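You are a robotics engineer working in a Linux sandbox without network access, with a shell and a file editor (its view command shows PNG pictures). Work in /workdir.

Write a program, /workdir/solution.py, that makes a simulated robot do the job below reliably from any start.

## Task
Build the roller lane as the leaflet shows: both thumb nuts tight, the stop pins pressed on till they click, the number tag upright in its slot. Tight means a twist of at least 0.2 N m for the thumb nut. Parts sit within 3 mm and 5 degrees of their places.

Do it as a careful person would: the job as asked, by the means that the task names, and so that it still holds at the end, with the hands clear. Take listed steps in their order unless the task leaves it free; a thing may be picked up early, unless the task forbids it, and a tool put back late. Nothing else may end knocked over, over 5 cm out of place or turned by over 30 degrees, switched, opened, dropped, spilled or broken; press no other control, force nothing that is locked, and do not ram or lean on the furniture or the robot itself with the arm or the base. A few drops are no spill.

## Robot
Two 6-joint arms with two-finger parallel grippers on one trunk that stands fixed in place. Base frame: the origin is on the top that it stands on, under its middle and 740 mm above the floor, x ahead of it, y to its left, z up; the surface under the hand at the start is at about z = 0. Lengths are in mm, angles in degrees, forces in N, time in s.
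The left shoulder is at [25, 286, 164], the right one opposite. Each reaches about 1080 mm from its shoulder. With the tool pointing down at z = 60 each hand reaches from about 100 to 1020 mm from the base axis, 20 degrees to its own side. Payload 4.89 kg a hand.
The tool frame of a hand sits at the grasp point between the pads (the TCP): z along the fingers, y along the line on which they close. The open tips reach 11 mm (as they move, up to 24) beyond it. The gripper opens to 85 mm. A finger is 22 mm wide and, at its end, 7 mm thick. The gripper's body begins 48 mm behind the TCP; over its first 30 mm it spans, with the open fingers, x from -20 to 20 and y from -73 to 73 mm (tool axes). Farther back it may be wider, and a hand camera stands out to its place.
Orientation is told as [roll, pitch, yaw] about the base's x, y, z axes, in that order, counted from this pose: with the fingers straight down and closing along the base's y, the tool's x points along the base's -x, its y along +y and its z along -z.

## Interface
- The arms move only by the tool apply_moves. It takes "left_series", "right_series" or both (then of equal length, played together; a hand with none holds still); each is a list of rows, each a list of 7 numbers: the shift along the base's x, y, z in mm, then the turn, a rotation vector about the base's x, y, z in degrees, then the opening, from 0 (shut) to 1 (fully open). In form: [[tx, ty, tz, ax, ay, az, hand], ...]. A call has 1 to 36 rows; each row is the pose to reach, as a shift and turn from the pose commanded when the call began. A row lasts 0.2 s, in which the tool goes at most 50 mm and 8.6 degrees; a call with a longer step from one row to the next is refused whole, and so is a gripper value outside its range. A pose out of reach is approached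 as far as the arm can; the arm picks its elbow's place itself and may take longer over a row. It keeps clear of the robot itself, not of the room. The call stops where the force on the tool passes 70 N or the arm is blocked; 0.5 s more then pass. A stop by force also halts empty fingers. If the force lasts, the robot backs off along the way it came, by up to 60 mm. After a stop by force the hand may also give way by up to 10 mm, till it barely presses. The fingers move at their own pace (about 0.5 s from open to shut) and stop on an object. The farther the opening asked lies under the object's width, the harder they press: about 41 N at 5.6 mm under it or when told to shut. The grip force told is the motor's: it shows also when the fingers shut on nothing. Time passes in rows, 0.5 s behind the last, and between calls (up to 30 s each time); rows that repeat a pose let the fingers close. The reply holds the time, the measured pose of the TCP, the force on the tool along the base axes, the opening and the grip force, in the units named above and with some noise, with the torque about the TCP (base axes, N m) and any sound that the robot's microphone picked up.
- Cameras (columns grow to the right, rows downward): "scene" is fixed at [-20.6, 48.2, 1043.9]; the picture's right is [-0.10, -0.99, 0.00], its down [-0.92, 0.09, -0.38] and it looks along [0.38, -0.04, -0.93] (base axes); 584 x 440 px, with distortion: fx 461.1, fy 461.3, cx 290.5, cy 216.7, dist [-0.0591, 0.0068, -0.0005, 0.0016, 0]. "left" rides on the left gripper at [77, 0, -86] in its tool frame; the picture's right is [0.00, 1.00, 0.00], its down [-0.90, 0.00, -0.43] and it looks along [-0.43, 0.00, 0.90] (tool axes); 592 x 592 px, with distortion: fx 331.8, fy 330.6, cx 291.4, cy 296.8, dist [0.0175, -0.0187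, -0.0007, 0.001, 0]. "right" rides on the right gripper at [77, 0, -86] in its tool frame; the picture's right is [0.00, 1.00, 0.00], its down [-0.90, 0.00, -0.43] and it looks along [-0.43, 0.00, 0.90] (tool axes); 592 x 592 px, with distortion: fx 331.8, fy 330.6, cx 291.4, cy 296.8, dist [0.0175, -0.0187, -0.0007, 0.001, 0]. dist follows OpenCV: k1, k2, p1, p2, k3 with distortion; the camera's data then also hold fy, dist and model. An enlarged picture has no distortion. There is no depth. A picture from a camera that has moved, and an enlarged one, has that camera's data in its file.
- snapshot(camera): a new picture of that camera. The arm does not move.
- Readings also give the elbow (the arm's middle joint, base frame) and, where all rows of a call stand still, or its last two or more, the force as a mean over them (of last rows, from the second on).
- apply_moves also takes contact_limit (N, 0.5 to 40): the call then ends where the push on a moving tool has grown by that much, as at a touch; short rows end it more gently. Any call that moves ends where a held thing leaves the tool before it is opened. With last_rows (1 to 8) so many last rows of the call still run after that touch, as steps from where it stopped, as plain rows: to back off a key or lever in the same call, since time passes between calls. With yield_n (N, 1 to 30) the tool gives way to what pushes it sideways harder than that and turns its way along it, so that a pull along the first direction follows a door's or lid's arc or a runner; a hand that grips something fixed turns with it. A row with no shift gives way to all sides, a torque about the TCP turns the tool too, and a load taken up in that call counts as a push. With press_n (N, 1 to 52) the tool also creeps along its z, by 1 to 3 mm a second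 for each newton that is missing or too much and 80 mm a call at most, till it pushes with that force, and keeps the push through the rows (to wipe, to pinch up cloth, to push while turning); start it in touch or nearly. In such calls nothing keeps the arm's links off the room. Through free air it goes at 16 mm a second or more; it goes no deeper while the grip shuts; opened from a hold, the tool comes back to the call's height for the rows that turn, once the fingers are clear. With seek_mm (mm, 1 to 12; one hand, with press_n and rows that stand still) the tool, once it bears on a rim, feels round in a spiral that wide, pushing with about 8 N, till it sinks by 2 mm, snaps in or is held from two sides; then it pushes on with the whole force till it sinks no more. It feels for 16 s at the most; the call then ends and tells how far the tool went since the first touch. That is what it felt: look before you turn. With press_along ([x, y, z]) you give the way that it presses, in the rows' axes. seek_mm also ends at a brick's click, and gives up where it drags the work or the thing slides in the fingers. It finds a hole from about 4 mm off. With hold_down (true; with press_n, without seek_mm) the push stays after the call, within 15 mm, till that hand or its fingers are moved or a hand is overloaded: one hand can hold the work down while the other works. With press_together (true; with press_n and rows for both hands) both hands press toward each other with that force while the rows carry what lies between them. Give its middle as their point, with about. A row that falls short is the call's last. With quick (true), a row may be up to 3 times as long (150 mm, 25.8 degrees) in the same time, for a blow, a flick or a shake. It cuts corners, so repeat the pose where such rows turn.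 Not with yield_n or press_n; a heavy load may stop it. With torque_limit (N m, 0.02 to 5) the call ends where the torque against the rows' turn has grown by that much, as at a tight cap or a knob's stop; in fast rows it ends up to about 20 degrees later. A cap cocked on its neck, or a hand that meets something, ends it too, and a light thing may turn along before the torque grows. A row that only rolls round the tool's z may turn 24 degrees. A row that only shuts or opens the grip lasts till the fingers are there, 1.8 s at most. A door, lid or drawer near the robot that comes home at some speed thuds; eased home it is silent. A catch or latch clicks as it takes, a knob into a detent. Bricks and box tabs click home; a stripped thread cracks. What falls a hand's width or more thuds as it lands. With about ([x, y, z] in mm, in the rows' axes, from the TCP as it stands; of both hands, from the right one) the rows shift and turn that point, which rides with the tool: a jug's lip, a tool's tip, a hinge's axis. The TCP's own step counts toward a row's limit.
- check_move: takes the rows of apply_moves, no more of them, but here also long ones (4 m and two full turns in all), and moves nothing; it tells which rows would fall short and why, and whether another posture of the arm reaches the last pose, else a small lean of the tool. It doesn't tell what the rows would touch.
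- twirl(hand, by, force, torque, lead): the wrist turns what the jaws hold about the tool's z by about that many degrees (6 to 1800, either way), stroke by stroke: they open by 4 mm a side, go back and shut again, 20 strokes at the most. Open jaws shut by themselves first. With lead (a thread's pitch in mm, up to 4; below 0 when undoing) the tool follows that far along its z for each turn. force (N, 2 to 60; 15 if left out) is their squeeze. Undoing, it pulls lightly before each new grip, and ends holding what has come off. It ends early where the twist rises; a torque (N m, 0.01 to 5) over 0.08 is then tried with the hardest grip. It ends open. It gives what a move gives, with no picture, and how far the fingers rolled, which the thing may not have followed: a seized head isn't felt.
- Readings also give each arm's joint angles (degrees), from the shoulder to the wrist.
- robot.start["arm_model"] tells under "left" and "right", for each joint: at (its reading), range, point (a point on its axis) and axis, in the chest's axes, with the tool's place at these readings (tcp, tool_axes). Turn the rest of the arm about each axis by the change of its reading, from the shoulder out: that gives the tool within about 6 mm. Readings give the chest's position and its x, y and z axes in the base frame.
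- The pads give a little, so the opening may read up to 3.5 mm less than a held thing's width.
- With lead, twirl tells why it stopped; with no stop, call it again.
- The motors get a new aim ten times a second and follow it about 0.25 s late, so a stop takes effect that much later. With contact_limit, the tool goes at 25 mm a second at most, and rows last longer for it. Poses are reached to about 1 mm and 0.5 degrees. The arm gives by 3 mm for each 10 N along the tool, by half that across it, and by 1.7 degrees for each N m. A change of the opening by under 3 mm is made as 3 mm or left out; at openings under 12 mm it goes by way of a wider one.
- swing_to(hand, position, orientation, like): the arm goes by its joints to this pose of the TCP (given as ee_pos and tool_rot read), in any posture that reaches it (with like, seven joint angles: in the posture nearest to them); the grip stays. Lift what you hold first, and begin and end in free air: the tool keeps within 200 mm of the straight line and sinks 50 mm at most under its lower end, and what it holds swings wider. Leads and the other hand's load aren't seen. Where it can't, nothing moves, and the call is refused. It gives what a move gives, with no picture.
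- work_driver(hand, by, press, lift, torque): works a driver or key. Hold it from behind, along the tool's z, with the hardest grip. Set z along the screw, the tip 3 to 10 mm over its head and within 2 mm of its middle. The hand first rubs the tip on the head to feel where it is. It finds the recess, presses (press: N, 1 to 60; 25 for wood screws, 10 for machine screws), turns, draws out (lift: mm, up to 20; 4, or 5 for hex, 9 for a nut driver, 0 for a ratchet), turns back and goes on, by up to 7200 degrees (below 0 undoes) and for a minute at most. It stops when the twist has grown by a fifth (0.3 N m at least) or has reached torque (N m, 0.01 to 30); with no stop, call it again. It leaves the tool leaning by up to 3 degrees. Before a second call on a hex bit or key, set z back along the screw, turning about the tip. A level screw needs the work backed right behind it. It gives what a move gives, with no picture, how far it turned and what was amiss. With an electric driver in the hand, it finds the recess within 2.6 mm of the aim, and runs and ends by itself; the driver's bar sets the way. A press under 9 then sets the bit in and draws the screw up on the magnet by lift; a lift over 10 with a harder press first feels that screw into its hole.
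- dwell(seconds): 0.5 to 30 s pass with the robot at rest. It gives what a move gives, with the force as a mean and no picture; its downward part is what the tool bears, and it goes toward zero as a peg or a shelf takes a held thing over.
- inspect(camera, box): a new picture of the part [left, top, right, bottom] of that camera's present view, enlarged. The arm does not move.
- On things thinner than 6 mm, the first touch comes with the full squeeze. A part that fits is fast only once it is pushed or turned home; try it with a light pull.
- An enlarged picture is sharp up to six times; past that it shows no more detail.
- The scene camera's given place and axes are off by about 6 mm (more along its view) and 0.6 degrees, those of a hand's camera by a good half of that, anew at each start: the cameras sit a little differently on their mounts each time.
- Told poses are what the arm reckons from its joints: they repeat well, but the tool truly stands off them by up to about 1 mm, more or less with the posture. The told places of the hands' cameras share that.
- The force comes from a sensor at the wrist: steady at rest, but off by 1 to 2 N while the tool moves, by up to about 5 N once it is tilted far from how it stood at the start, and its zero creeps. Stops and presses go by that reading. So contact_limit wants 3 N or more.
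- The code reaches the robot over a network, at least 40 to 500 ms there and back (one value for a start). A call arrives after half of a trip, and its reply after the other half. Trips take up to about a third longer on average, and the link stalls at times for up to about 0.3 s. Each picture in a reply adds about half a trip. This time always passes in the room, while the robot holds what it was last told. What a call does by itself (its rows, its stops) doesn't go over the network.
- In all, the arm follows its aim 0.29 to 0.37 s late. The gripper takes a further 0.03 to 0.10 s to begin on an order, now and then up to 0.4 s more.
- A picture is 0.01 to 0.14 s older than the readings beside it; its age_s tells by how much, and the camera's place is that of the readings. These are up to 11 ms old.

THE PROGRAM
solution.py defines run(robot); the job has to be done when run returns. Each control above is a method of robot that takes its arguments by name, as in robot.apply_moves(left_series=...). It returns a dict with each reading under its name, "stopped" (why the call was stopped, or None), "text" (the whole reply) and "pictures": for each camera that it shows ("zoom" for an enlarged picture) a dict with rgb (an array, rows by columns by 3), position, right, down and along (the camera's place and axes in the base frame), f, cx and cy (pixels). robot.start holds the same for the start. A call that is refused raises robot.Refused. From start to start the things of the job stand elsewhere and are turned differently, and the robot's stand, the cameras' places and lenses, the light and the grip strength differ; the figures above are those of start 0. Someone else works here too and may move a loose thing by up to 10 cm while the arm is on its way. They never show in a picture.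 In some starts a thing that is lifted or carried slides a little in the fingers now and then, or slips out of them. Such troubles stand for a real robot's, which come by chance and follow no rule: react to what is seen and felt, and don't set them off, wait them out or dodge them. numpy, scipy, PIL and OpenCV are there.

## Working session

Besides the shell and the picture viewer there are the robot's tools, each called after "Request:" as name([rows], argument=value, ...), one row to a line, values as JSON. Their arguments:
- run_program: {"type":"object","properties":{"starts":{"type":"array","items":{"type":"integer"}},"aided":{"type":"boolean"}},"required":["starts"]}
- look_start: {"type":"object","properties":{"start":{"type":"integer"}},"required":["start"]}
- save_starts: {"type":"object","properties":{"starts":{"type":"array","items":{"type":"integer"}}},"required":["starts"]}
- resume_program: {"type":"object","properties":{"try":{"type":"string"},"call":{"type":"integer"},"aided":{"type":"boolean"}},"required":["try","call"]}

Start 0 reads:
clock: 0.0
left_ee_pos: [538.9, 158.0, 318.9]
left_tool_rot: [0.0, -0.1, 0.0]
left_wrist_force: [0.0, 0.0, 0.0]
left_ft_torque: [0.0, 0.0, 0.0]
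left_opening: 85.2
left_gripper_force: 0.1
left_joint angles: [14.5, 5.1, 0.0, 88.8, 94.0, 90.0, 14.5]
left_elbow: [95.0, 403.9, 587.2]
right_ee_pos: [604.4, -340.5, 300.3]
right_tool_rot: [0.0, 0.0, 0.1]
right_wrist_force: [0.0, 0.0, 0.0]
right_ft_torque: [0.0, 0.0, 0.0]
right_opening: 85.2
right_gripper_force: 0.0
right_joint angles: [-5.8, 5.9, 0.0, 90.6, 96.5, 90.0, -5.9]
right_elbow: [104.1, -416.9, 587.1]
chest position: [-0.1, 0.1, 164.0]
chest axes: [[1.0, 0.0004, 0.0], [-0.0004, 1.0, 0.0], [0.0, 0.0, 1.0]]
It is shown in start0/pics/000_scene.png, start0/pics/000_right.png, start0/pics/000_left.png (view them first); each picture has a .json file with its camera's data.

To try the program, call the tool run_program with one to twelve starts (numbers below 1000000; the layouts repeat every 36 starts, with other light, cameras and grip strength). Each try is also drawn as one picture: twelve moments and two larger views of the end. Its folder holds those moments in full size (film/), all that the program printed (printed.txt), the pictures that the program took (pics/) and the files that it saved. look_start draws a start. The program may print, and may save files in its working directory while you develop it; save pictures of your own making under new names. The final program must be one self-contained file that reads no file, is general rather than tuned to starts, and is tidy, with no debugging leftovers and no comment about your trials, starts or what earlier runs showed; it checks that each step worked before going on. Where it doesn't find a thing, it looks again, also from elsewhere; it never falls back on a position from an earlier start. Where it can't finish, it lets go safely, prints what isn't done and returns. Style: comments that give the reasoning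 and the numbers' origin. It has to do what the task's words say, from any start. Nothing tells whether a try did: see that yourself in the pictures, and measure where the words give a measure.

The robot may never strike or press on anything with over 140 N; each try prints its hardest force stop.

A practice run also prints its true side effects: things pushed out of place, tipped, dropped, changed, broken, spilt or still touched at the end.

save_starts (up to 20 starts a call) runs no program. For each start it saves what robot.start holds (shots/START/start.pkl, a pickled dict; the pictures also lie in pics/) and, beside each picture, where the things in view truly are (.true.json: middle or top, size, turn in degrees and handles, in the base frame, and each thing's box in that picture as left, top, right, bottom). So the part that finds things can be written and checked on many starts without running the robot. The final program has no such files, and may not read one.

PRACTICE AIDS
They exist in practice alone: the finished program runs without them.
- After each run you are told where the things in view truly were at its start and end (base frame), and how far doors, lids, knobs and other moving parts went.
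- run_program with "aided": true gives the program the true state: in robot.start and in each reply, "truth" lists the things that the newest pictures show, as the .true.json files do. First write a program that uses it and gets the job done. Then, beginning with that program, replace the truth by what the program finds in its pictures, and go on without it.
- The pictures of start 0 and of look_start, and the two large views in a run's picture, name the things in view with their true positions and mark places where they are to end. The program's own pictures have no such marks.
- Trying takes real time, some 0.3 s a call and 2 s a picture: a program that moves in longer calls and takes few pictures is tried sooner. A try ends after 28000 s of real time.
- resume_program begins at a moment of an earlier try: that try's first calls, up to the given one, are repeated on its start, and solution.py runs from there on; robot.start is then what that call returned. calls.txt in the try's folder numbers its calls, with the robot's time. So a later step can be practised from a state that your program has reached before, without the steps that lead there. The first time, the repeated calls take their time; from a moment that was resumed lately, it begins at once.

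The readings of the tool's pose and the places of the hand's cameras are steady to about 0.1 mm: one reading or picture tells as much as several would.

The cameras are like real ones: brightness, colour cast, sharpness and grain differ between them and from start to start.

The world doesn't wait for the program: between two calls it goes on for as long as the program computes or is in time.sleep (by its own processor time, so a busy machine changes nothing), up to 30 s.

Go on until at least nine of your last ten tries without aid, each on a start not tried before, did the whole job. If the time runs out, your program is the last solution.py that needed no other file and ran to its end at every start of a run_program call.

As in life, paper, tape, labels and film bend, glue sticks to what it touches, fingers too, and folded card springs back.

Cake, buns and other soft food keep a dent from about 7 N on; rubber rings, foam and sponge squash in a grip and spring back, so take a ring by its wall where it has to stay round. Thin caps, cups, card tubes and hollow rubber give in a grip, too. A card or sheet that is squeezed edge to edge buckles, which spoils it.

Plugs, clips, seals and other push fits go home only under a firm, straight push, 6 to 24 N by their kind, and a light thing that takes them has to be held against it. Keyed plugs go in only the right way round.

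```bash
cd /workdir; ls -laR . | head -50; cat start0/pics/*.json; nproc; free -g; python3 -c "import cv2, scipy, numpy; print(cv2.__version__, scipy.__version__, numpy.__version__)"
```

```text
.:
total 16
drwxr-xr-x  4 agent agent 4096 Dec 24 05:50 .
drwxr-xr-x 22 root  root  4096 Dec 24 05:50 ..
drwxr-xr-x  2 agent agent 4096 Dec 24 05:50 pics
drwxr-xr-x  3 agent agent 4096 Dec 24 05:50 start0

./pics:
total 8
drwxr-xr-x 2 agent agent 4096 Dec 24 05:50 .
drwxr-xr-x 4 agent agent 4096 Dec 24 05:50 ..

./start0:
total 12
drwxr-xr-x 3 agent agent 4096 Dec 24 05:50 .
drwxr-xr-x 4 agent agent 4096 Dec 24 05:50 ..
drwxr-xr-x 2 agent agent 4096 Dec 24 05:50 pics

./start0/pics:
total 1180
drwxr-xr-x 2 agent agent   4096 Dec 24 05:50 .
drwxr-xr-x 3 agent agent   4096 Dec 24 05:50 ..
-rw-r--r-- 1 agent agent    272 Jan  1  1970 000_left.json
-rw-r--r-- 1 agent agent 412461 Jan  1  1970 000_left.png
-rw-r--r-- 1 agent agent    273 Jan  1  1970 000_right.json
-rw-r--r-- 1 agent agent 430272 Jan  1  1970 000_right.png
-rw-r--r-- 1 agent agent    275 Jan  1  1970 000_scene.json
-rw-r--r-- 1 agent agent 337785 Jan  1  1970 000_scene.png
{"position": [462.4, 158.9, 405.4], "right": [0.0007, 1.0, -0.0006], "down": [0.9016, -0.0004, 0.4325], "along": [0.4325, -0.0008, -0.9016], "f": 331.8, "cx": 291.4, "cy": 296.8, "fy": 330.6, "dist": [0.0175, -0.0187, -0.0007, 0.001, 0], "model": "radial", "age_s": 0.023}{"position": [527.8, -340.5, 385.6], "right": [-0.0007, 1.0, -0.0005], "down": [0.9025, 0.0009, 0.4308], "along": [0.4308, -0.0002, -0.9025], "f": 331.8, "cx": 291.4, "cy": 296.8, "fy": 330.6, "dist": [0.0175, -0.0187, -0.0007, 0.001, 0], "model": "radial", "age_s": 0.041}{"position": [-20.6, 48.2, 1043.9], "right": [-0.1019, -0.9948, 0.0], "down": [-0.9211, 0.0943, -0.3778], "along":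 [0.3758, -0.0385, -0.9259], "f": 461.1, "cx": 290.5, "cy": 216.7, "fy": 461.3, "dist": [-0.0591, 0.0068, -0.0005, 0.0016, 0], "model": "radial", "age_s": 0.028}2
               total        used        free      shared  buff/cache   available
Mem:               3           0           3           0           0           3
Swap:              0           0           0
4.12.0 1.16.1 2.3.5
```

View /workdir/start0/pics/000_scene.png

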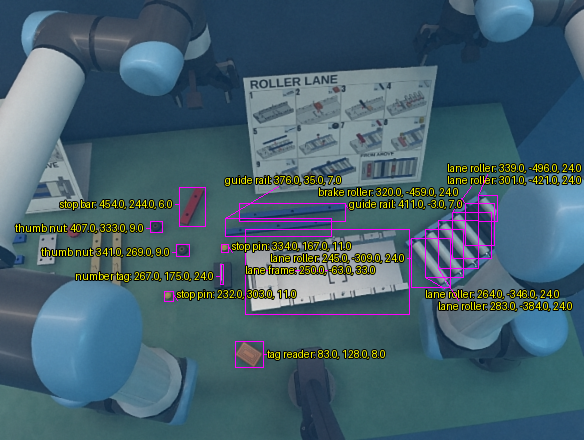

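View /workdir/start0/pics/000_right.png

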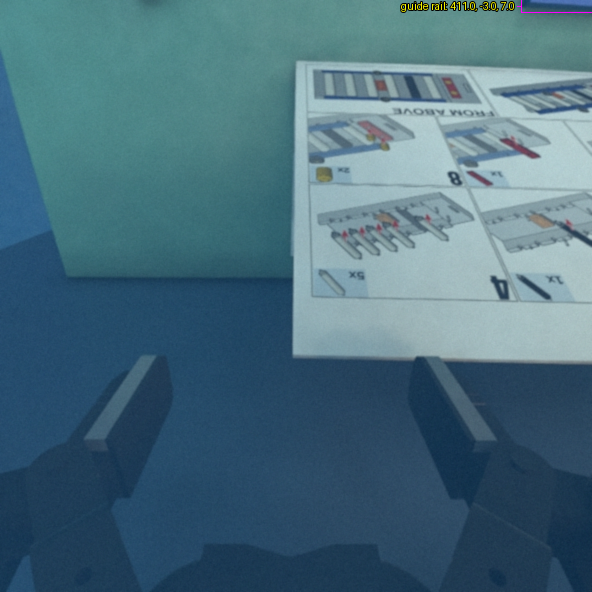

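View /workdir/start0/pics/000_left.png

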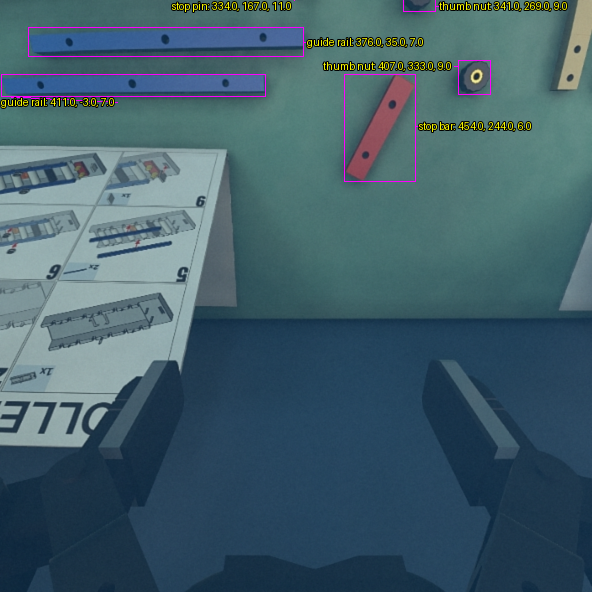

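Request:
save_starts(starts=[0,1,2,3,4,5,6,7,8,9,10,11,12,13,14,15,16,17])

```text
shots/0: start.pkl, pics/000_scene.true.json, pics/000_right.true.json, pics/000_left.true.json
shots/1: start.pkl, pics/000_scene.true.json, pics/000_right.true.json, pics/000_left.true.json
shots/2: start.pkl, pics/000_scene.true.json, pics/000_right.true.json, pics/000_left.true.json
shots/3: start.pkl, pics/000_scene.true.json, pics/000_right.true.json, pics/000_left.true.json
shots/4: start.pkl, pics/000_scene.true.json, pics/000_right.true.json, pics/000_left.true.json
shots/5: start.pkl, pics/000_scene.true.json, pics/000_right.true.json, pics/000_left.true.json
shots/6: start.pkl, pics/000_scene.true.json, pics/000_right.true.json, pics/000_left.true.json
shots/7: start.pkl, pics/000_scene.true.json, pics/000_right.true.json, pics/000_left.true.json
shots/8: start.pkl, pics/000_scene.true.json, pics/000_right.true.json, pics/000_left.true.json
shots/9: start.pkl, pics/000_scene.true.json, pics/000_right.true.json, pics/000_left.true.json
shots/10: start.pkl, pics/000_scene.true.json, pics/000_right.true.json, pics/000_left.true.json
shots/11: start.pkl, pics/000_scene.true.json, pics/000_right.true.json, pics/000_left.true.json
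shots/12: start.pkl, pics/000_scene.true.json, pics/000_right.true.json, pics/000_left.true.json
shots/13: start.pkl, pics/000_scene.true.json, pics/000_right.true.json, pics/000_left.true.json
shots/14: start.pkl, pics/000_scene.true.json, pics/000_right.true.json, pics/000_left.true.json
shots/15: start.pkl, pics/000_scene.true.json, pics/000_right.true.json, pics/000_left.true.json
shots/16: start.pkl, pics/000_scene.true.json, pics/000_right.true.json, pics/000_left.true.json
shots/17: start.pkl, pics/000_scene.true.json, pics/000_right.true.json, pics/000_left.true.json
```

```bash
cd /workdir; ls -R shots/0; cat shots/0/pics/000_scene.true.json; python3 -c "
import pickle
s=pickle.load(open('shots/0/start.pkl','rb'))
for k,v in s.items():
    if k=='pictures':
        for c,p in v.items(): print(c,{a:(b.shape if hasattr(b,'shape') else b) for a,b in p.items()})
    else: print(k,v)
"
```

```text
shots/0:
pics
start.pkl

shots/0/pics:
000_left.json
000_left.png
000_left.true.json
000_right.json
000_right.png
000_right.true.json
000_scene.json
000_scene.png
000_scene.true.json
{"time_s": 0.0, "things": [{"name": "lane frame", "centre": [250.0, -63.0, 33.0], "size": [355.0, 142.0, 66.0], "yaw": -88.0, "tilt": 0, "foot_top_z": [0.0, 66.0], "box": [245, 229, 409, 314]}, {"name": "tag reader", "centre": [83.0, 128.0, 8.0], "size": [34.0, 50.0, 15.0], "yaw": -38.0, "tilt": 0, "foot_top_z": [0.0, 15.0], "box": [235, 341, 263, 367]}, {"name": "lane roller", "centre": [245.0, -309.0, 24.0], "size": [22.0, 138.0, 22.0], "yaw": -63.0, "tilt": 15, "foot_top_z": [10.0, 37.0], "box": [411, 238, 450, 287]}, {"name": "brake roller", "centre": [320.0, -459.0, 24.0], "size": [22.0, 138.0, 22.0], "yaw": -63.0, "tilt": 15, "foot_top_z": [10.0, 37.0], "box": [465, 203, 494, 245]}, {"name":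 "lane roller", "centre": [264.0, -346.0, 24.0], "size": [22.0, 138.0, 22.0], "yaw": -63.0, "tilt": 15, "foot_top_z": [10.0, 37.0], "box": [425, 229, 463, 277]}, {"name": "lane roller", "centre": [283.0, -384.0, 24.0], "size": [22.0, 138.0, 22.0], "yaw": -63.0, "tilt": 15, "foot_top_z": [10.0, 37.0], "box": [438, 220, 478, 268]}, {"name": "lane roller", "centre": [301.0, -421.0, 24.0], "size": [22.0, 138.0, 22.0], "yaw": -63.0, "tilt": 15, "foot_top_z": [10.0, 37.0], "box": [452, 212, 491, 258]}, {"name": "lane roller", "centre": [339.0, -496.0, 24.0], "size": [22.0, 138.0, 22.0], "yaw": -63.0, "tilt": 15, "foot_top_z": [10.0, 37.0], "box": [478, 195, 497, 221]}, {"name": "guide rail", "centre": [376.0, 35.0, 7.0], "size": [260.0, 14.0, 14.0], "yaw": -90.0, "tilt": 0, "foot_top_z": [0.0, 14.0], "box": [225, 218, 331, 236]}, {"name": "guide rail", "centre": [411.0, -3.0, 7.0], "size": [260.0, 14.0, 14.0], "yaw": -90.0, "tilt": 0, "foot_top_z": [0.0, 14.0], "box": [239, 203, 345, 221]}, {"name": "stop bar", "centre": [454.0, 244.0, 6.0], "size": [22.0, 100.0, 12.0], "yaw": -116.0, "tilt": 0, "foot_top_z": [0.0, 12.0], "box": [179, 187, 205, 226]}, {"name": "number tag", "centre": [267.0, 175.0, 24.0], "size": [40.0, 4.0, 36.0], "yaw": -2.0, "tilt": 0, "foot_top_z": [6.0, 42.0], "box": [220, 264, 223, 284]}, {"name": "thumb nut", "centre": [407.0, 333.0, 9.0], "size": [26.0, 26.0, 17.0], "yaw": -124.0, "tilt": 0, "foot_top_z": [0.0, 17.0], "box": [150, 221, 162, 232]}, {"name": "stop pin", "centre": [232.0, 303.0, 11.0], "size": [16.0, 16.0, 22.0], "yaw": 123.0, "tilt": 0, "foot_top_z": [0.0, 22.0], "box": [164, 291, 173, 301]}, {"name": "thumb nut", "centre": [341.0, 269.0, 9.0], "size": [26.0, 26.0, 17.0], "yaw": 39.0, "tilt": 0, "foot_top_z": [0.0, 17.0], "box": [176, 244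, 189, 256]}, {"name": "stop pin", "centre": [334.0, 167.0, 11.0], "size": [16.0, 16.0, 22.0], "yaw": 50.0, "tilt": 0, "foot_top_z": [0.0, 22.0], "box": [221, 244, 228, 252]}]}stopped None
text clock: 0.0
left_ee_pos: [538.9, 158.0, 318.9]
left_tool_rot: [0.0, -0.1, 0.0]
left_wrist_force: [0.0, 0.0, 0.0]
left_ft_torque: [0.0, 0.0, 0.0]
left_opening: 85.2
left_gripper_force: 0.1
left_joint angles: [14.5, 5.1, 0.0, 88.8, 94.0, 90.0, 14.5]
left_elbow: [95.0, 403.9, 587.2]
right_ee_pos: [604.4, -340.5, 300.3]
right_tool_rot: [0.0, 0.0, 0.1]
right_wrist_force: [0.0, 0.0, 0.0]
right_ft_torque: [0.0, 0.0, 0.0]
right_opening: 85.2
right_gripper_force: 0.0
right_joint angles: [-5.8, 5.9, 0.0, 90.6, 96.5, 90.0, -5.9]
right_elbow: [104.1, -416.9, 587.1]
chest position: [-0.1, 0.1, 164.0]
chest axes: [[1.0, 0.0004, 0.0], [-0.0004, 1.0, 0.0], [0.0, 0.0, 1.0]]
clock 0.0
left_ee_pos [538.9, 158.0, 318.9]
left_tool_rot [0.0, -0.1, 0.0]
left_wrist_force [0.0, 0.0, 0.0]
left_ft_torque [0.0, 0.0, 0.0]
left_opening 85.2
left_gripper_force 0.1
left_joint angles [14.5, 5.1, 0.0, 88.8, 94.0, 90.0, 14.5]
left_elbow [95.0, 403.9, 587.2]
right_ee_pos [604.4, -340.5, 300.3]
right_tool_rot [0.0, 0.0, 0.1]
right_wrist_force [0.0, 0.0, 0.0]
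right_ft_torque [0.0, 0.0, 0.0]
right_opening 85.2
right_gripper_force 0.0
right_joint angles [-5.8, 5.9, 0.0, 90.6, 96.5, 90.0, -5.9]
right_elbow [104.1, -416.9, 587.1]
chest position [-0.1, 0.1, 164.0]
chest axes [[1.0, 0.0004, 0.0], [-0.0004, 1.0, 0.0], [0.0, 0.0, 1.0]]
scene {'position': (3,), 'right': (3,), 'down': (3,), 'along': (3,), 'f': 461.1, 'cx': 290.5, 'cy': 216.7, 'fy': 461.3, 'dist': (5,), 'model': 'radial', 'age_s': 0.028, 'rgb': (440, 584, 3)}
right {'position': (3,), 'right': (3,), 'down': (3,), 'along': (3,), 'f': 331.8, 'cx': 291.4, 'cy': 296.8, 'fy': 330.6, 'dist': (5,), 'model': 'radial', 'age_s': 0.041, 'rgb': (592, 592, 3)}
left {'position': (3,), 'right': (3,), 'down': (3,), 'along': (3,), 'f': 331.8, 'cx': 291.4, 'cy': 296.8, 'fy': 330.6, 'dist': (5,), 'model': 'radial', 'age_s': 0.023, 'rgb': (592, 592, 3)}
arm_model {'left': {'at': [14.51, 5.09, 0.0, 88.78, 93.96, 90.03, 14.48], 'range': [[-170.0, 170.0], [-95.0, 112.0], [0.0, 0.0], [2.0, 164.0], [-66.0, 273.0], [-170.0, 170.0], [-175.0, 175.0]], 'point': [[60.0, 420.0, 0.0], [25.4, 286.4, 0.0], [25.4, 286.4, 0.0], [94.8, 403.8, 423.4], [473.4, 305.8, 396.9], [441.6, 182.9, 396.9], [538.6, 157.8, 297.0]], 'axis': [[0.0, 0.0, -1.0], [0.2505, 0.9681, 0.0], [0.0, 0.0, 0.0], [0.2505, 0.9681, 0.0], [-0.2505, -0.9681, 0.0], [0.9681, -0.2505, 0.0015], [-0.0016, -0.0001, 1.0]], 'slides': [False, False, False, False, False, False, False], 'tcp': [538.8, 157.8, 155.0], 'tool_axes': [[-1.0, 0.0005, -0.0016], [0.0005, 1.0, 0.0001], [0.0016, 0.0001, -1.0]]}, 'right': {'at': [-5.83, 5.92, 0.0, 90.59, 96.5, 90.0, -5.87], 'range': [[-170.0, 170.0], [-95.0, 112.0], [0.0, 0.0], [2.0, 164.0], [-66.0, 273.0], [-170.0, 170.0], [-175.0, 175.0]], 'point': [[60.0, -420.0, 0.0], [74.0, -282.7, 0.0], [74.0, -282.7, 0.0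], [104.3, -417.5, 422.8], [491.8, -457.0, 378.3], [504.7, -330.7, 378.3], [604.1, -340.8, 278.3]], 'axis': [[0.0, 0.0, 1.0], [0.1015, 0.9948, 0.0], [0.0, 0.0, 0.0], [0.1015, 0.9948, 0.0], [-0.1015, -0.9948, 0.0], [-0.9948, 0.1015, 0.0001], [-0.0001, 0.0, -1.0]], 'slides': [False, False, False, False, False, False, False], 'tcp': [604.1, -340.8, 136.3], 'tool_axes': [[-1.0, -0.0008, 0.0001], [-0.0008, 1.0, 0.0], [-0.0001, 0.0, -1.0]]}}
```

Request:
save_starts(starts=[18,19,20,21,22,23,24,25,26,27,28,29,30,31,32,33,34,35])

```text
shots/18: start.pkl, pics/000_scene.true.json, pics/000_right.true.json, pics/000_left.true.json
shots/19: start.pkl, pics/000_scene.true.json, pics/000_right.true.json, pics/000_left.true.json
shots/20: start.pkl, pics/000_scene.true.json, pics/000_right.true.json, pics/000_left.true.json
shots/21: start.pkl, pics/000_scene.true.json, pics/000_right.true.json, pics/000_left.true.json
shots/22: start.pkl, pics/000_scene.true.json, pics/000_right.true.json, pics/000_left.true.json
shots/23: start.pkl, pics/000_scene.true.json, pics/000_right.true.json, pics/000_left.true.json
shots/24: start.pkl, pics/000_scene.true.json, pics/000_right.true.json, pics/000_left.true.json
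shots/25: start.pkl, pics/000_scene.true.json, pics/000_right.true.json, pics/000_left.true.json
shots/26: start.pkl, pics/000_scene.true.json, pics/000_right.true.json, pics/000_left.true.json
shots/27: start.pkl, pics/000_scene.true.json, pics/000_right.true.json, pics/000_left.true.json
shots/28: start.pkl, pics/000_scene.true.json, pics/000_right.true.json, pics/000_left.true.json
shots/29: start.pkl, pics/000_scene.true.json, pics/000_right.true.json, pics/000_left.true.json
shots/30: start.pkl, pics/000_scene.true.json, pics/000_right.true.json, pics/000_left.true.json
shots/31: start.pkl, pics/000_scene.true.json, pics/000_right.true.json, pics/000_left.true.json
shots/32: start.pkl, pics/000_scene.true.json, pics/000_right.true.json, pics/000_left.true.json
shots/33: start.pkl, pics/000_scene.true.json, pics/000_right.true.json, pics/000_left.true.json
shots/34: start.pkl, pics/000_scene.true.json, pics/000_right.true.json, pics/000_left.true.json
shots/35: start.pkl, pics/000_scene.true.json, pics/000_right.true.json, pics/000_left.true.json
```

```bash
cd /workdir; mkdir -p tmp; python3 -c "
import cv2,numpy as np
for g in range(3):
    ims=[cv2.imread(f'shots/{i}/pics/000_scene.png') for i in range(g*6,g*6+6)]
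    for i,im in enumerate(ims): cv2.putText(im,str(g*6+i),(5,25),0,0.9,(0,255,255),2)
    cv2.imwrite(f'tmp/m{g}.png',np.vstack([np.hstack(ims[:3]),np.hstack(ims[3:])]))
"
```

```text
(no output)
```

View /workdir/tmp/m0.png

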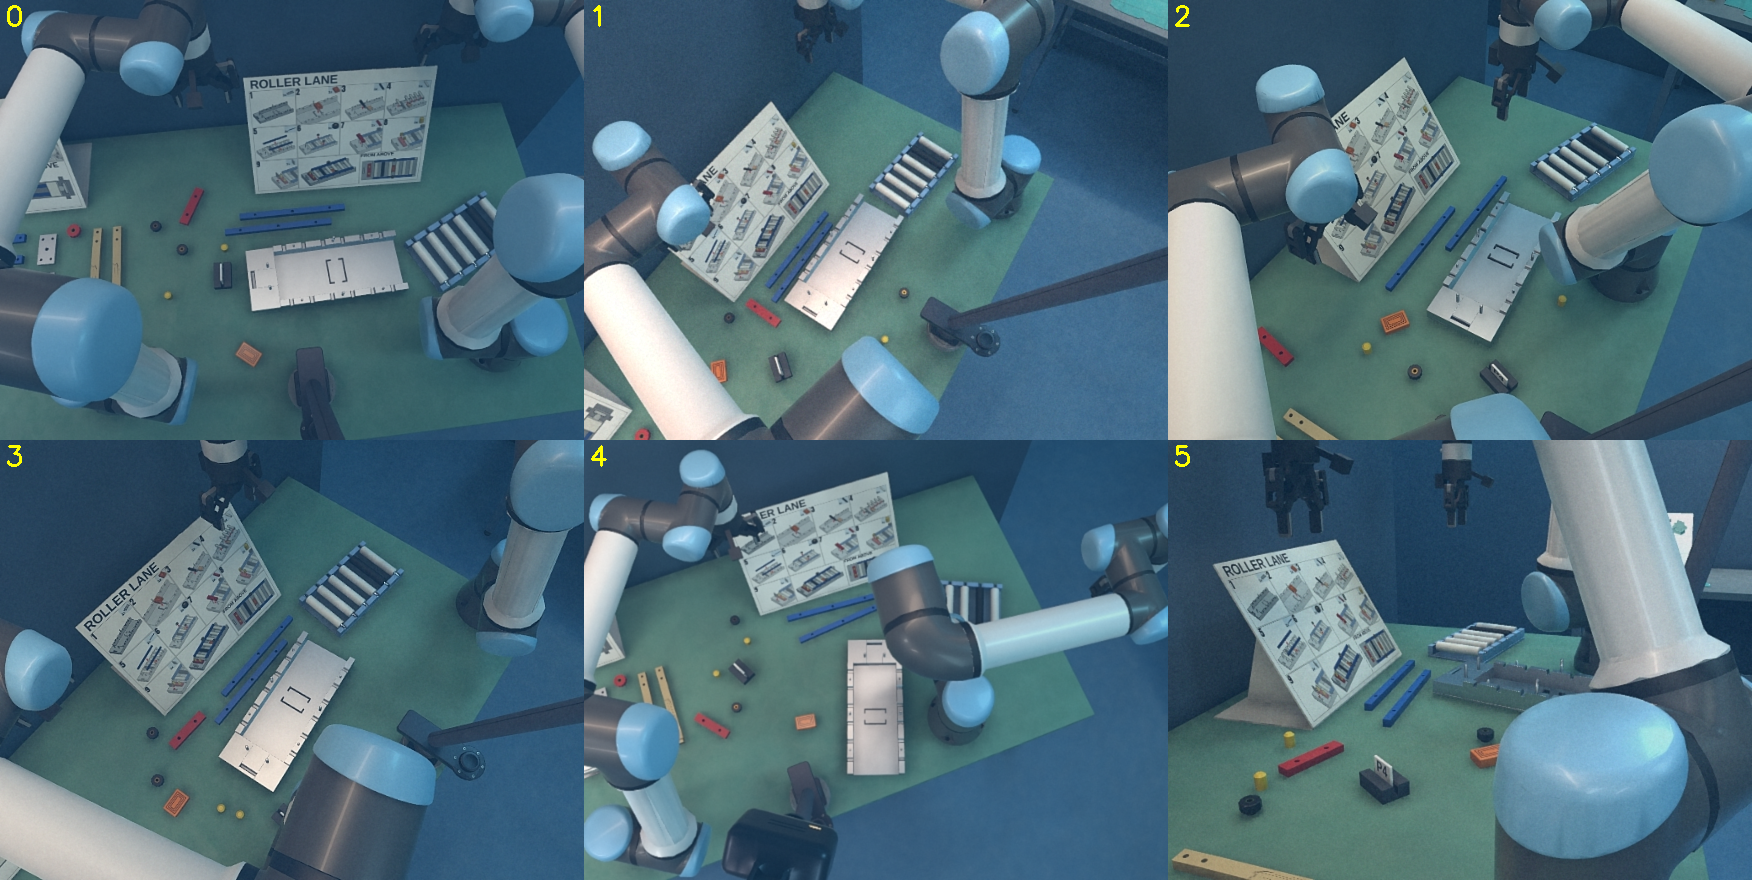

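View /workdir/tmp/m1.png

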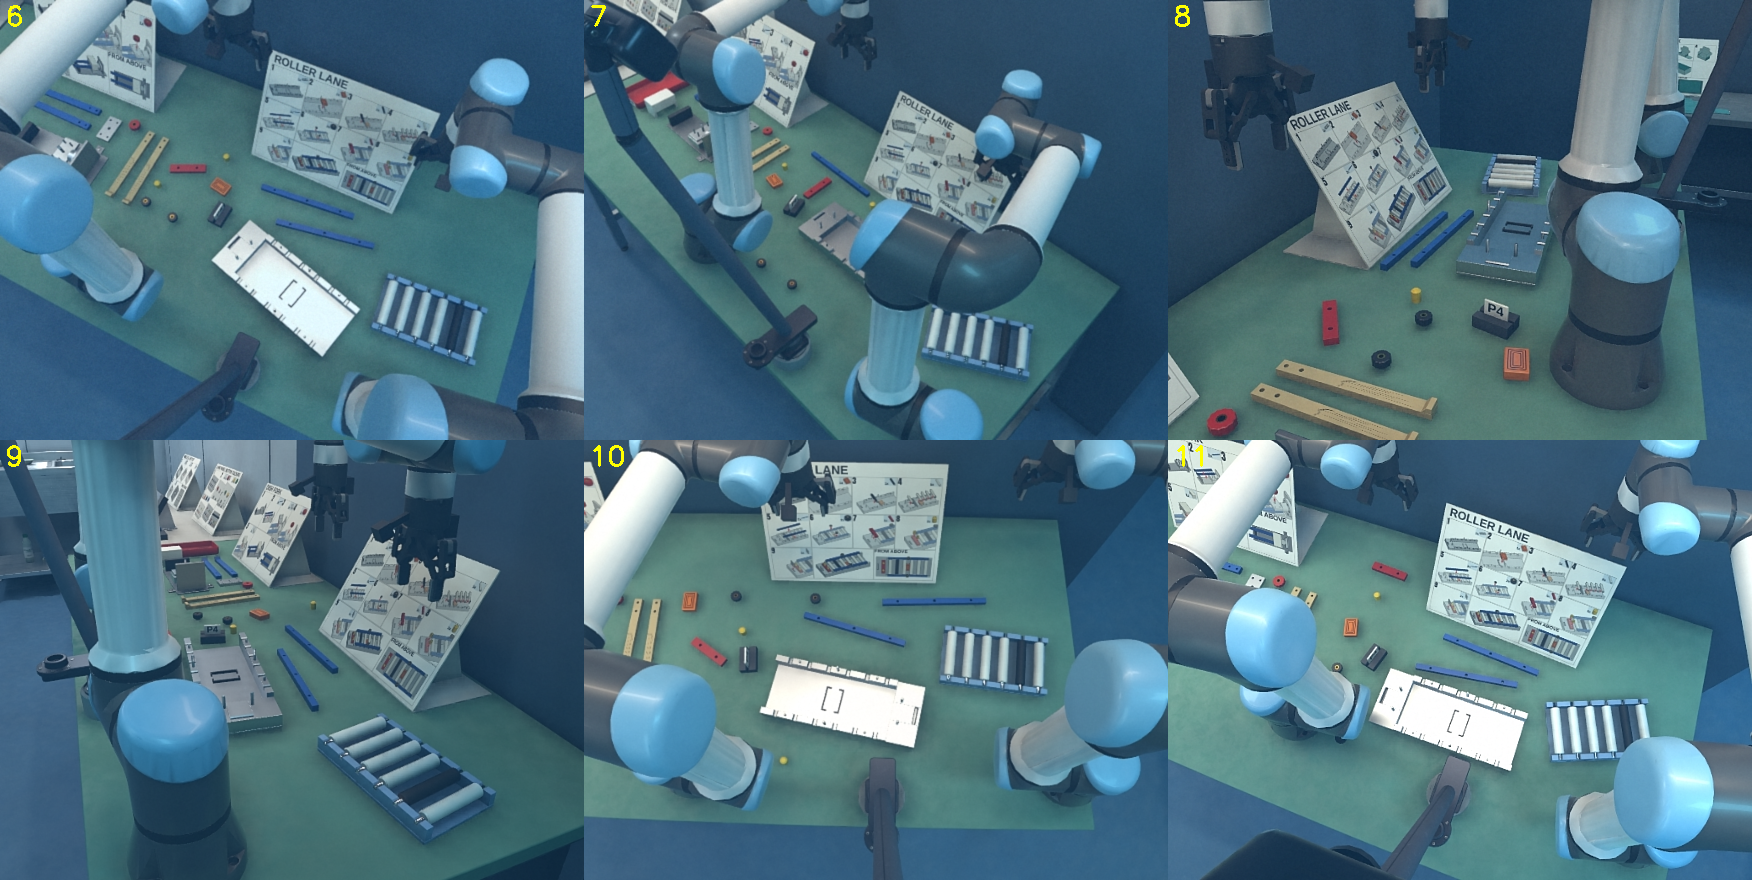

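```bash
cd /workdir; python3 -c "
import json,pickle
for i in range(36):
    d={}
    for c in ('scene','left','right'):
        for t in json.load(open(f'shots/{i}/pics/000_{c}.true.json'))['things']:
            d[(t['name'],tuple(t['centre']))]=t
    s=pickle.load(open(f'shots/{i}/start.pkl','rb'))
    out=[]
    rol=[t for t in d.values() if 'roller' in t['name']]
    for (n,c),t in sorted(d.items()):
        if 'roller' in n: continue
        out.append(f\"{''.join(w[0] for w in n.split())}({c[0]:.0f},{c[1]:.0f},{t['yaw']:.0f})\")
    import numpy as np
    print(i,' '.join(out),'R',len(rol),np.mean([t['centre'] for t in rol],0).round() if rol else None, rol[0]['yaw'] if rol else None)
"
```

```text
0 gr(376,35,-90) gr(411,-3,-90) lf(250,-63,-88) nt(267,175,-2) sb(454,244,-116) sp(232,303,123) sp(334,167,50) tr(83,128,-38) tn(341,269,39) tn(407,333,-124) R 6 [ 292. -402.   24.] -63.0
1 gr(409,41,-89) gr(442,19,-91) lf(312,-22,-89) l(586,17,-91) nt(294,290,-35) sb(412,208,-92) sp(118,100,-176) tr(412,379,-135) tn(138,-26,-138) tn(475,265,-153) R 6 [ 295. -352.   24.] -96.0
2 gr(409,-408,-91) gr(465,-257,90) lf(296,-295,-88) nt(176,-71,-19) sb(580,95,-99) sp(142,-283,-161) sp(420,4,70) tr(407,-69,145) tn(222,50,-111) tn(315,-3,107) R 6 [ 260. -693.   24.] -109.0
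3 gr(406,101,-90) gr(436,41,-90) lf(292,105,-85) l(601,78,-92) sb(447,284,177) sp(233,353,180) sp(273,368,61) tr(358,418,-176) tn(422,409,-157) tn(505,339,-164) R 6 [ 362. -250.   24.] -96.0
4 gr(415,-233,-85) gr(467,-221,-95) lf(161,-232,160) nt(375,70,27) sb(262,185,-50) sp(392,134,81) sp(452,30,96) tr(185,-48,-10) tn(285,110,-167) tn(524,45,-156) R 6 [ 346. -542.   24.] -115.0
5 gr(409,-133,-85) gr(467,-187,-86) lf(185,-192,168) nt(321,176,-35) sb(452,137,159) sp(478,220,-120) sp(512,103,118) tr(208,59,130) tn(231,-2,67) tn(455,273,-23) R 6 [ 372. -497.   24.] -101.0
6 gr(392,-46,100) gr(456,33,-85) lf(222,-10,-106) nt(325,226,-3) sb(409,373,25) sp(331,423,104) sp(483,290,-3) tr(397,263,171) tn(265,336,-9) tn(273,425,-2) R 6 [ 296. -360.   24.] -86.0
7 gr(472,31,90) gr(500,367,-91) lf(327,95,-89) nt(308,356,21) sb(410,368,-88) sp(398,509,-53) sp(472,194,-23) tr(335,483,170) tn(111,258,4) tn(125,145,-58) R 6 [ 332. -301.   24.] -60.0
8 gr(406,134,85) gr(455,163,-94) lf(273,79,-87) l(583,92,-90) nt(226,380,-13) sb(462,466,-145) sp(368,359,68) tr(174,460,-166) tn(330,413,176) tn(345,520,109) R 6 [ 366. -264.   24.] -80.0
9 gr(374,-26,84) gr(461,99,-88) lf(232,-2,83) l(625,-20,-90) nt(262,232,-14) sp(322,259,-118) sp(583,344,171) tr(420,339,19) tn(259,384,139) tn(326,323,175) R 6 [ 403. -377.   24.] -80.0
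10 gr(396,74,74) gr(475,-125,92) lf(211,90,79) nt(311,325,5) sb(330,426,146) sp(73,220,-97) sp(383,347,-49) tr(462,492,92) tn(476,174,-159) tn(478,375,-148) R 6 [ 320. -264.   24.] -97.0
11 gr(286,59,-81) gr(361,20,-93) lf(165,63,-90) l(509,8,-93) nt(252,297,-13) sb(500,360,177) sp(416,360,103) tr(308,389,-70) tn(33,290,130) tn(193,374,-156) R 6 [ 264. -290.   24.] -68.0
12 gr(416,80,-91) gr(454,91,-93) lf(221,91,102) nt(299,348,-33) sb(387,342,-28) sp(378,145,-50) sp(479,447,138) tr(589,403,-18) tn(353,442,-160) tn(478,301,-108) R 6 [ 304. -252.   24.] -102.0
13 gr(425,24,-91) gr(464,-52,-90) lf(312,39,-91) nt(216,302,-13) sb(357,272,96) sp(455,237,15) sp(502,324,15) tr(596,285,-73) tn(121,111,70) tn(415,355,179) R 6 [ 370. -345.   24.] -88.0
14 gr(348,-26,-88) gr(392,-41,-86) lf(183,-9,-80) nt(341,185,0) sb(453,369,-53) sp(355,233,122) sp(407,171,-87) tr(303,316,173) tn(195,325,37) tn(427,277,-70) R 6 [ 250. -370.   24.] -61.0
15 gr(406,1,-86) gr(451,-38,-87) lf(281,-70,-94) nt(220,183,6) sb(357,205,88) sp(415,276,113) sp(540,176,66) tr(494,303,-174) tn(213,286,-162) tn(352,351,-119) R 6 [ 283. -449.   24.] -95.0
16 gr(283,-115,-97) gr(332,-76,-90) lf(152,-54,-92) nt(211,212,18) sb(314,127,-111) sp(289,306,-167) sp(367,52,99) tr(344,226,45) tn(367,297,-112) tn(465,280,-17) R 6 [ 276. -397.   24.] -101.0
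17 gr(301,28,-89) gr(355,84,-84) lf(201,-12,-90) nt(180,267,-26) sb(45,121,5) sp(190,209,25) sp(364,431,-75) tr(438,357,-62) tn(204,335,-50) tn(299,250,53) R 6 [ 240. -377.   24.] -108.0
18 gr(415,133,-90) gr(469,112,-90) lf(296,102,-91) nt(165,320,13) sb(276,441,-80) sp(289,310,10) sp(356,431,16) tr(173,121,73) tn(242,374,-90) tn(478,334,-118) R 6 [ 383. -286.   24.] -107.0
19 gr(314,-39,-102) gr(412,-25,-104) lf(181,-9,-88) nt(279,237,-28) sb(190,390,-100) sp(330,167,86) sp(370,364,-178) tr(355,417,84) tn(105,205,-24) tn(431,309,156) R 6 [ 230. -386.   24.] -98.0
20 gr(397,-15,-90) gr(472,-42,97) lf(203,-60,-107) nt(328,224,-24) sb(434,277,174) sp(159,166,142) sp(201,240,-95) tr(586,225,96) tn(344,316,-102) tn(438,155,-150) R 6 [ 332. -397.   24.] -89.0
21 gr(366,-70,-91) gr(403,-40,-91) lf(248,-74,-97) nt(153,167,8) sb(405,353,-139) sp(129,101,-92) sp(419,144,-43) tr(342,199,-155) tn(39,183,-40) tn(328,296,91) R 6 [ 322. -434.   24.] -99.0
22 gr(421,7,-89) gr(485,42,-96) lf(314,-18,-88) nt(389,234,22) sb(567,315,131) sp(262,379,76) sp(450,247,-113) tr(269,317,105) tn(128,186,-3) tn(476,314,62) R 6 [ 270. -401.   24.] -89.0
23 gr(416,-20,-91) gr(602,-268,-84) lf(313,-13,-88) nt(317,281,-13) sb(389,258,14) sp(216,409,-107) sp(445,386,165) tr(237,233,-122) tn(149,168,144) tn(238,340,-32) R 6 [ 310. -377.   24.] -95.0
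24 gr(360,94,-81) gr(430,90,-81) lf(183,101,88) nt(302,376,0) sb(468,312,16) sp(359,274,105) sp(395,406,112) tr(494,506,93) tn(269,315,-118) tn(287,444,-128) R 6 [ 298. -279.   24.] -89.0
25 gr(370,24,-92) gr(418,-5,-87) lf(215,-11,-102) l(553,-30,-91) nt(236,246,-26) sb(390,278,118) sp(305,306,-5) th(236,246,-116) tn(354,425,48) tn(457,396,-27) R 6 [ 245. -353.   24.] -75.0
26 gr(370,-11,94) gr(411,30,-89) lf(251,38,-90) l(545,36,-88) nt(156,294,-3) sb(538,360,68) sp(246,274,66) sp(399,402,125) tr(263,415,29) tn(317,271,-95) R 6 [ 238. -341.   24.] -82.0
27 gr(338,26,-90) gr(429,36,-93) lf(217,72,94) l(565,48,-91) nt(238,312,-2) sb(376,309,46) sp(360,237,83) sp(372,124,38) tr(198,469,89) tn(297,444,-102) R 6 [ 268. -269.   24.] -104.0
28 gr(412,1,83) gr(475,22,-86) lf(233,-2,114) l(615,19,-92) sb(291,250,-77) sp(392,242,-137) sp(528,282,109) tr(585,299,107) tn(272,323,97) tn(446,212,68) R 6 [ 353. -397.   24.] -70.0
29 gr(402,-10,-93) gr(481,-147,-87) lf(244,-20,-86) nt(386,209,16) sb(483,222,-176) sp(176,258,-87) sp(550,262,-1) tr(425,338,143) tn(265,397,38) tn(318,388,23) R 6 [ 288. -402.   24.] -59.0
30 gr(309,-20,-91) gr(355,-30,-84) lf(202,1,-91) l(498,-10,-93) nt(192,277,25) sb(318,259,-87) sp(358,215,-35) sp(476,262,67) tr(413,270,-71) tn(289,383,-38) R 6 [ 228. -376.   24.] -74.0
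31 gr(429,30,-89) gr(461,-20,-89) lf(302,-3,-91) nt(349,239,0) sb(170,320,-27) sp(106,152,-28) sp(228,327,-175) tr(151,39,178) tn(372,307,-98) tn(530,341,90) R 6 [ 363. -350.   24.] -102.0
32 gr(403,-352,-88) gr(444,-229,-89) lf(238,-309,-82) nt(386,-150,-5) sb(313,-4,31) sp(192,67,6) sp(251,-52,35) tr(560,46,20) tn(413,-24,-76) tn(449,24,-107) R 6 [ 250. -674.   24.] -114.0
33 gr(415,-45,-88) gr(490,-86,94) lf(289,-38,-92) nt(331,197,3) sb(472,149,148) sp(397,150,-7) sp(472,225,98) tr(219,288,-154) tn(230,224,-177) tn(310,283,-97) R 6 [ 332. -383.   24.] -84.0
34 gr(407,-73,-88) gr(477,-50,-92) lf(305,-61,-89) l(625,-70,-90) nt(320,202,-24) sb(440,308,180) sp(492,190,-85) th(320,202,-114) tr(530,262,176) R 7 [ 300. -396.   23.] -87.0
35 gr(417,73,-85) gr(471,33,-91) lf(182,106,-103) nt(225,361,16) sb(479,433,-1) sp(199,429,-155) sp(433,232,30) tr(350,69,-40) tn(368,459,80) tn(566,486,121) R 6 [ 425. -252.   24.] -95.0
```

```bash
cd /workdir; python3 -c "
import cv2,numpy as np
for g in range(2):
    ims=[cv2.resize(cv2.imread(f'shots/{i}/pics/000_scene.png'),None,fx=0.75,fy=0.75,interpolation=cv2.INTER_AREA) for i in range(12+g*12,24+g*12)]
    for i,im in enumerate(ims): cv2.putText(im,str(12+g*12+i),(5,25),0,0.9,(0,255,255),2)
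    cv2.imwrite(f'tmp/m{g}.png',np.vstack([np.hstack(ims[:4]),np.hstack(ims[4:8]),np.hstack(ims[8:])]))
import pickle
for i in range(36):
    s=pickle.load(open(f'shots/{i}/start.pkl','rb'))
    a=s['arm_model']
    print(i,s['chest position'],s['chest axes'][0],a['left']['point'][0],a['right']['point'][0],s['left_ee_pos'],s['left_tool_rot'],s['right_ee_pos'],s['right_tool_rot'],np.round(s['pictures']['scene']['position']),s['pictures']['scene']['rgb'].shape[:2],s['pictures']['left']['f'],s['pictures']['left']['rgb'].shape[:2])
"
```

```text
0 [-0.1, 0.1, 164.0] [1.0, 0.0004, 0.0] [60.0, 420.0, 0.0] [60.0, -420.0, 0.0] [538.9, 158.0, 318.9] [0.0, -0.1, 0.0] [604.4, -340.5, 300.3] [0.0, 0.0, 0.1] [ -21.   48. 1044.] (440, 584) 331.8 (592, 592)
1 [0.0, 0.0, 163.9] [1.0, 0.0, 0.0] [60.0, 420.0, 0.0] [60.0, -420.0, 0.0] [532.9, 175.5, 311.6] [0.0, 0.0, 0.0] [652.8, -415.7, 255.1] [0.0, 0.0, 0.0] [  31.  290. 1096.] (440, 584) 331.8 (592, 592)
2 [-0.1, 0.0, 163.9] [1.0, 0.0004, 0.0] [60.0, 420.0, 0.0] [60.0, -420.0, 0.0] [472.8, -36.3, 273.0] [0.1, 0.0, 0.0] [385.8, -496.1, 271.9] [-0.1, -0.1, 0.1] [ 51. 300. 918.] (440, 584) 331.8 (592, 592)
3 [-0.1, -0.1, 164.1] [1.0, 0.0, 0.0] [60.0, 420.0, 0.0] [60.0, -420.0, 0.0] [545.8, 407.8, 348.4] [0.0, 0.0, 0.0] [556.5, -71.6, 334.1] [0.0, 0.0, 0.0] [  96.  346. 1028.] (440, 584) 331.8 (592, 592)
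4 [-0.2, 0.2, 164.0] [1.0, 0.0004, 0.0] [60.0, 420.0, 0.0] [60.0, -420.0, 0.0] [559.8, -39.8, 310.0] [0.0, 0.0, 0.0] [151.7, -794.1, 322.8] [0.0, 0.0, 0.0] [-160. -103. 1442.] (440, 584) 331.8 (592, 592)
5 [-0.1, 0.1, 163.9] [1.0, 0.0004, 0.0] [60.0, 420.0, 0.0] [60.0, -420.0, 0.0] [558.5, -52.7, 313.4] [0.0, 0.0, 0.1] [469.2, -633.6, 293.0] [-0.2, 0.0, 0.1] [ 41. 750. 376.] (440, 584) 331.8 (592, 592)
6 [0.0, 0.0, 164.1] [1.0, 0.0, 0.0] [60.0, 420.0, 0.0] [60.0, -420.0, 0.0] [571.3, 252.9, 335.2] [0.0, 0.0, 0.1] [512.3, -229.3, 293.1] [0.0, 0.0, 0.0] [  16. -124. 1082.] (440, 584) 331.8 (592, 592)
7 [0.1, -0.0, 163.9] [1.0, 0.0, 0.0] [60.0, 420.0, 0.0] [60.0, -420.0, 0.0] [630.1, 420.1, 328.5] [0.0, 0.0, 0.0] [539.4, -154.3, 291.6] [0.1, 0.0, 0.0] [-327. -597. 1222.] (440, 584) 331.8 (592, 592)
8 [0.1, -0.0, 163.8] [1.0, 0.0, 0.0] [60.0, 420.0, 0.0] [60.0, -420.0, 0.0] [541.5, 470.6, 267.1] [0.0, 0.0, 0.0] [544.6, -135.6, 260.1] [0.0, 0.0, -0.1] [ 70. 965. 462.] (440, 584) 331.8 (592, 592)
9 [0.1, -0.1, 164.1] [1.0, 0.0, 0.0] [60.0, 420.0, 0.0] [60.0, -420.0, 0.0] [534.8, 172.1, 261.7] [0.0, -0.1, 0.0] [520.0, -211.6, 247.0] [0.1, 0.1, -0.1] [  -0. -912.  526.] (440, 584) 331.8 (592, 592)
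10 [-0.0, -0.1, 164.0] [1.0, 0.0004, 0.0] [60.0, 420.0, 0.0] [60.0, -420.0, 0.0] [533.2, 175.2, 296.3] [0.0, 0.0, 0.0] [576.3, -313.5, 305.2] [0.0, -0.1, 0.1] [ -46.   12. 1087.] (440, 584) 331.8 (592, 592)
11 [0.2, -0.1, 164.1] [1.0, 0.0, 0.0] [60.0, 420.0, 0.0] [60.0, -420.0, 0.0] [544.2, 344.4, 261.2] [0.0, 0.0, 0.0] [539.5, -155.0, 330.4] [0.0, -0.1, 0.0] [ -52.  -42. 1107.] (440, 584) 331.8 (592, 592)
12 [-0.1, -0.1, 163.9] [1.0, 0.0, 0.0] [60.0, 420.0, 0.0] [60.0, -420.0, 0.0] [607.1, 352.0, 327.6] [0.0, 0.0, 0.1] [545.2, -133.6, 323.5] [0.0, 0.0, 0.0] [ -59. -785.  510.] (440, 584) 331.8 (592, 592)
13 [0.1, 0.1, 163.7] [1.0, 0.0004, 0.0] [60.0, 420.0, 0.0] [60.0, -420.0, 0.0] [534.8, 169.4, 347.5] [0.0, 0.0, 0.0] [580.3, -297.9, 290.9] [0.0, 0.0, 0.0] [ 33. 655. 652.] (440, 584) 331.8 (592, 592)
14 [-0.2, 0.1, 163.7] [1.0, 0.0, 0.0] [60.0, 420.0, 0.0] [60.0, -420.0, 0.0] [550.5, 109.3, 279.0] [0.0, 0.1, 0.0] [557.7, -267.0, 325.2] [0.0, 0.0, 0.0] [-110. 1120.  659.] (440, 584) 331.8 (592, 592)
15 [0.0, -0.1, 164.1] [1.0, 0.0, 0.0] [60.0, 420.0, 0.0] [60.0, -420.0, 0.0] [553.0, 92.3, 264.7] [0.1, 0.0, 0.0] [678.5, -408.2, 256.0] [0.1, 0.1, 0.0] [  14. 1106.  647.] (440, 584) 331.8 (592, 592)
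16 [-0.1, 0.0, 163.9] [1.0, 0.0004, 0.0] [60.0, 420.0, 0.0] [60.0, -420.0, 0.0] [541.2, 147.7, 253.3] [0.0, 0.0, 0.1] [470.2, -305.7, 328.2] [0.0, -0.1, 0.2] [ -31.   35. 1075.] (440, 584) 331.8 (592, 592)
17 [0.0, -0.1, 164.0] [1.0, 0.0, 0.0] [60.0, 420.0, 0.0] [60.0, -420.0, 0.0] [548.8, 118.2, 308.1] [-0.1, 0.0, -0.1] [513.3, -281.9, 272.0] [0.0, 0.0, 0.0] [ -41.   46. 1095.] (440, 584) 331.8 (592, 592)
18 [0.1, -0.1, 164.0] [1.0, 0.0, 0.0] [60.0, 420.0, 0.0] [60.0, -420.0, 0.0] [516.0, 303.5, 277.8] [0.0, 0.0, 0.0] [579.0, -178.0, 264.5] [0.1, 0.0, 0.2] [  92.   87. 1081.] (440, 584) 331.8 (592, 592)
19 [0.0, -0.2, 164.0] [1.0, 0.0, 0.0] [60.0, 420.0, 0.0] [60.0, -420.0, 0.0] [535.5, 168.5, 350.8] [0.0, 0.0, 0.0] [513.0, -281.9, 271.8] [0.0, 0.0, 0.1] [  38.   73. 1116.] (440, 584) 331.8 (592, 592)
20 [-0.1, 0.0, 164.1] [1.0, 0.0004, 0.0] [60.0, 420.0, 0.0] [60.0, -420.0, 0.0] [546.3, 127.8, 356.8] [0.0, -0.1, 0.1] [541.3, -348.8, 250.4] [0.0, 0.1, 0.0] [  77.   92. 1060.] (440, 584) 331.8 (592, 592)
21 [0.2, 0.0, 163.9] [1.0, 0.0004, 0.0] [60.0, 420.0, 0.0] [60.0, -420.0, 0.0] [559.9, 33.2, 353.1] [0.0, 0.0, 0.0] [448.3, -410.3, 269.9] [-0.1, 0.0, 0.1] [   2.   66. 1093.] (440, 584) 331.8 (592, 592)
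22 [-0.1, -0.0, 164.0] [1.0, 0.0, 0.0] [60.0, 420.0, 0.0] [60.0, -420.0, 0.0] [535.9, 166.0, 332.8] [0.0, 0.0, 0.0] [525.0, -198.7, 347.7] [0.1, -0.1, 0.0] [ 97. 703. 688.] (440, 584) 331.8 (592, 592)
23 [-0.1, -0.0, 163.8] [1.0, 0.0004, 0.0] [60.0, 420.0, 0.0] [60.0, -420.0, 0.0] [586.5, 118.3, 280.7] [0.1, 0.0, 0.0] [611.6, -505.0, 337.3] [0.0, 0.0, 0.1] [ -410. -1039.   893.] (440, 584) 331.8 (592, 592)
24 [0.0, -0.1, 164.0] [1.0, 0.0, 0.0] [60.0, 420.0, 0.0] [60.0, -420.0, 0.0] [610.0, 366.6, 273.8] [0.0, 0.0, 0.0] [534.0, -172.3, 275.0] [0.0, 0.0, 0.0] [  2. 953. 476.] (440, 584) 331.8 (592, 592)
25 [-0.2, 0.1, 164.1] [1.0, 0.0004, 0.0] [60.0, 420.0, 0.0] [60.0, -420.0, 0.0] [532.2, 175.8, 249.4] [0.0, 0.0, 0.0] [596.2, -333.0, 340.9] [0.0, 0.0, 0.0] [-394. 1305.  987.] (440, 584) 331.8 (592, 592)
26 [-0.1, -0.1, 164.1] [1.0, 0.0, 0.0] [60.0, 420.0, 0.0] [60.0, -420.0, 0.0] [592.6, 335.2, 297.7] [0.0, 0.0, 0.0] [531.1, -181.1, 310.1] [0.1, 0.0, 0.0] [  16.  -16. 1094.] (440, 584) 331.8 (592, 592)
27 [-0.1, 0.1, 164.0] [1.0, 0.0, 0.0] [60.0, 420.0, 0.0] [60.0, -420.0, 0.0] [502.6, 248.9, 319.3] [0.0, 0.0, -0.1] [587.4, -188.7, 328.6] [0.0, 0.0, 0.0] [-38. 748. 713.] (440, 584) 331.8 (592, 592)
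28 [-0.0, 0.0, 164.1] [1.0, 0.0004, 0.0] [60.0, 420.0, 0.0] [60.0, -420.0, 0.0] [535.1, 169.5, 342.3] [0.0, 0.0, 0.1] [619.0, -322.9, 354.0] [0.0, 0.0, 0.0] [-55. 770. 387.] (440, 584) 331.8 (592, 592)
29 [-0.1, 0.0, 164.0] [1.0, 0.0004, 0.0] [60.0, 420.0, 0.0] [60.0, -420.0, 0.0] [614.3, 150.8, 263.6] [0.0, 0.0, 0.1] [559.9, -312.8, 300.9] [0.0, 0.1, 0.1] [-20. 853. 390.] (440, 584) 331.8 (592, 592)
30 [0.0, 0.0, 164.1] [1.0, 0.0004, 0.0] [60.0, 420.0, 0.0] [60.0, -420.0, 0.0] [471.9, 49.7, 247.9] [0.0, 0.0, 0.0] [448.8, -395.7, 333.0] [-0.3, -0.1, 0.1] [-293. 1464.  844.] (440, 584) 331.8 (592, 592)
31 [-0.0, -0.1, 164.0] [1.0, 0.0, 0.0] [60.0, 420.0, 0.0] [60.0, -420.0, 0.0] [524.6, 198.9, 300.4] [0.0, 0.0, 0.0] [518.3, -215.8, 312.1] [0.0, 0.0, 0.0] [ -23.   48. 1061.] (440, 584) 331.8 (592, 592)
32 [-0.1, 0.1, 164.1] [1.0, 0.0004, 0.0] [60.0, 420.0, 0.0] [60.0, -420.0, 0.0] [386.2, -40.1, 333.9] [0.0, 0.0, 0.0] [310.5, -782.2, 289.7] [0.1, 0.0, 0.0] [-159.  137.  907.] (440, 584) 331.8 (592, 592)
33 [0.2, 0.1, 164.0] [1.0, 0.0004, 0.0] [60.0, 420.0, 0.0] [60.0, -420.0, 0.0] [543.4, 139.8, 335.5] [0.0, 0.0, 0.1] [560.2, -323.8, 312.1] [0.0, 0.1, 0.0] [  -2.   66. 1022.] (440, 584) 331.8 (592, 592)
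34 [-0.0, 0.1, 163.8] [1.0, 0.0004, 0.0] [60.0, 420.0, 0.0] [60.0, -420.0, 0.0] [560.9, 1.8, 319.4] [0.0, 0.0, 0.1] [595.3, -527.6, 274.9] [0.0, 0.0, 0.0] [  -78. -1376.   438.] (440, 584) 331.8 (592, 592)
35 [0.1, 0.1, 164.0] [1.0, 0.0, 0.0] [60.0, 420.0, 0.0] [60.0, -420.0, 0.0] [489.4, 379.6, 258.3] [0.0, 0.0, -0.1] [560.2, -25.1, 261.1] [0.0, 0.0, 0.1] [  29.  298. 1126.] (440, 584) 331.8 (592, 592)
```

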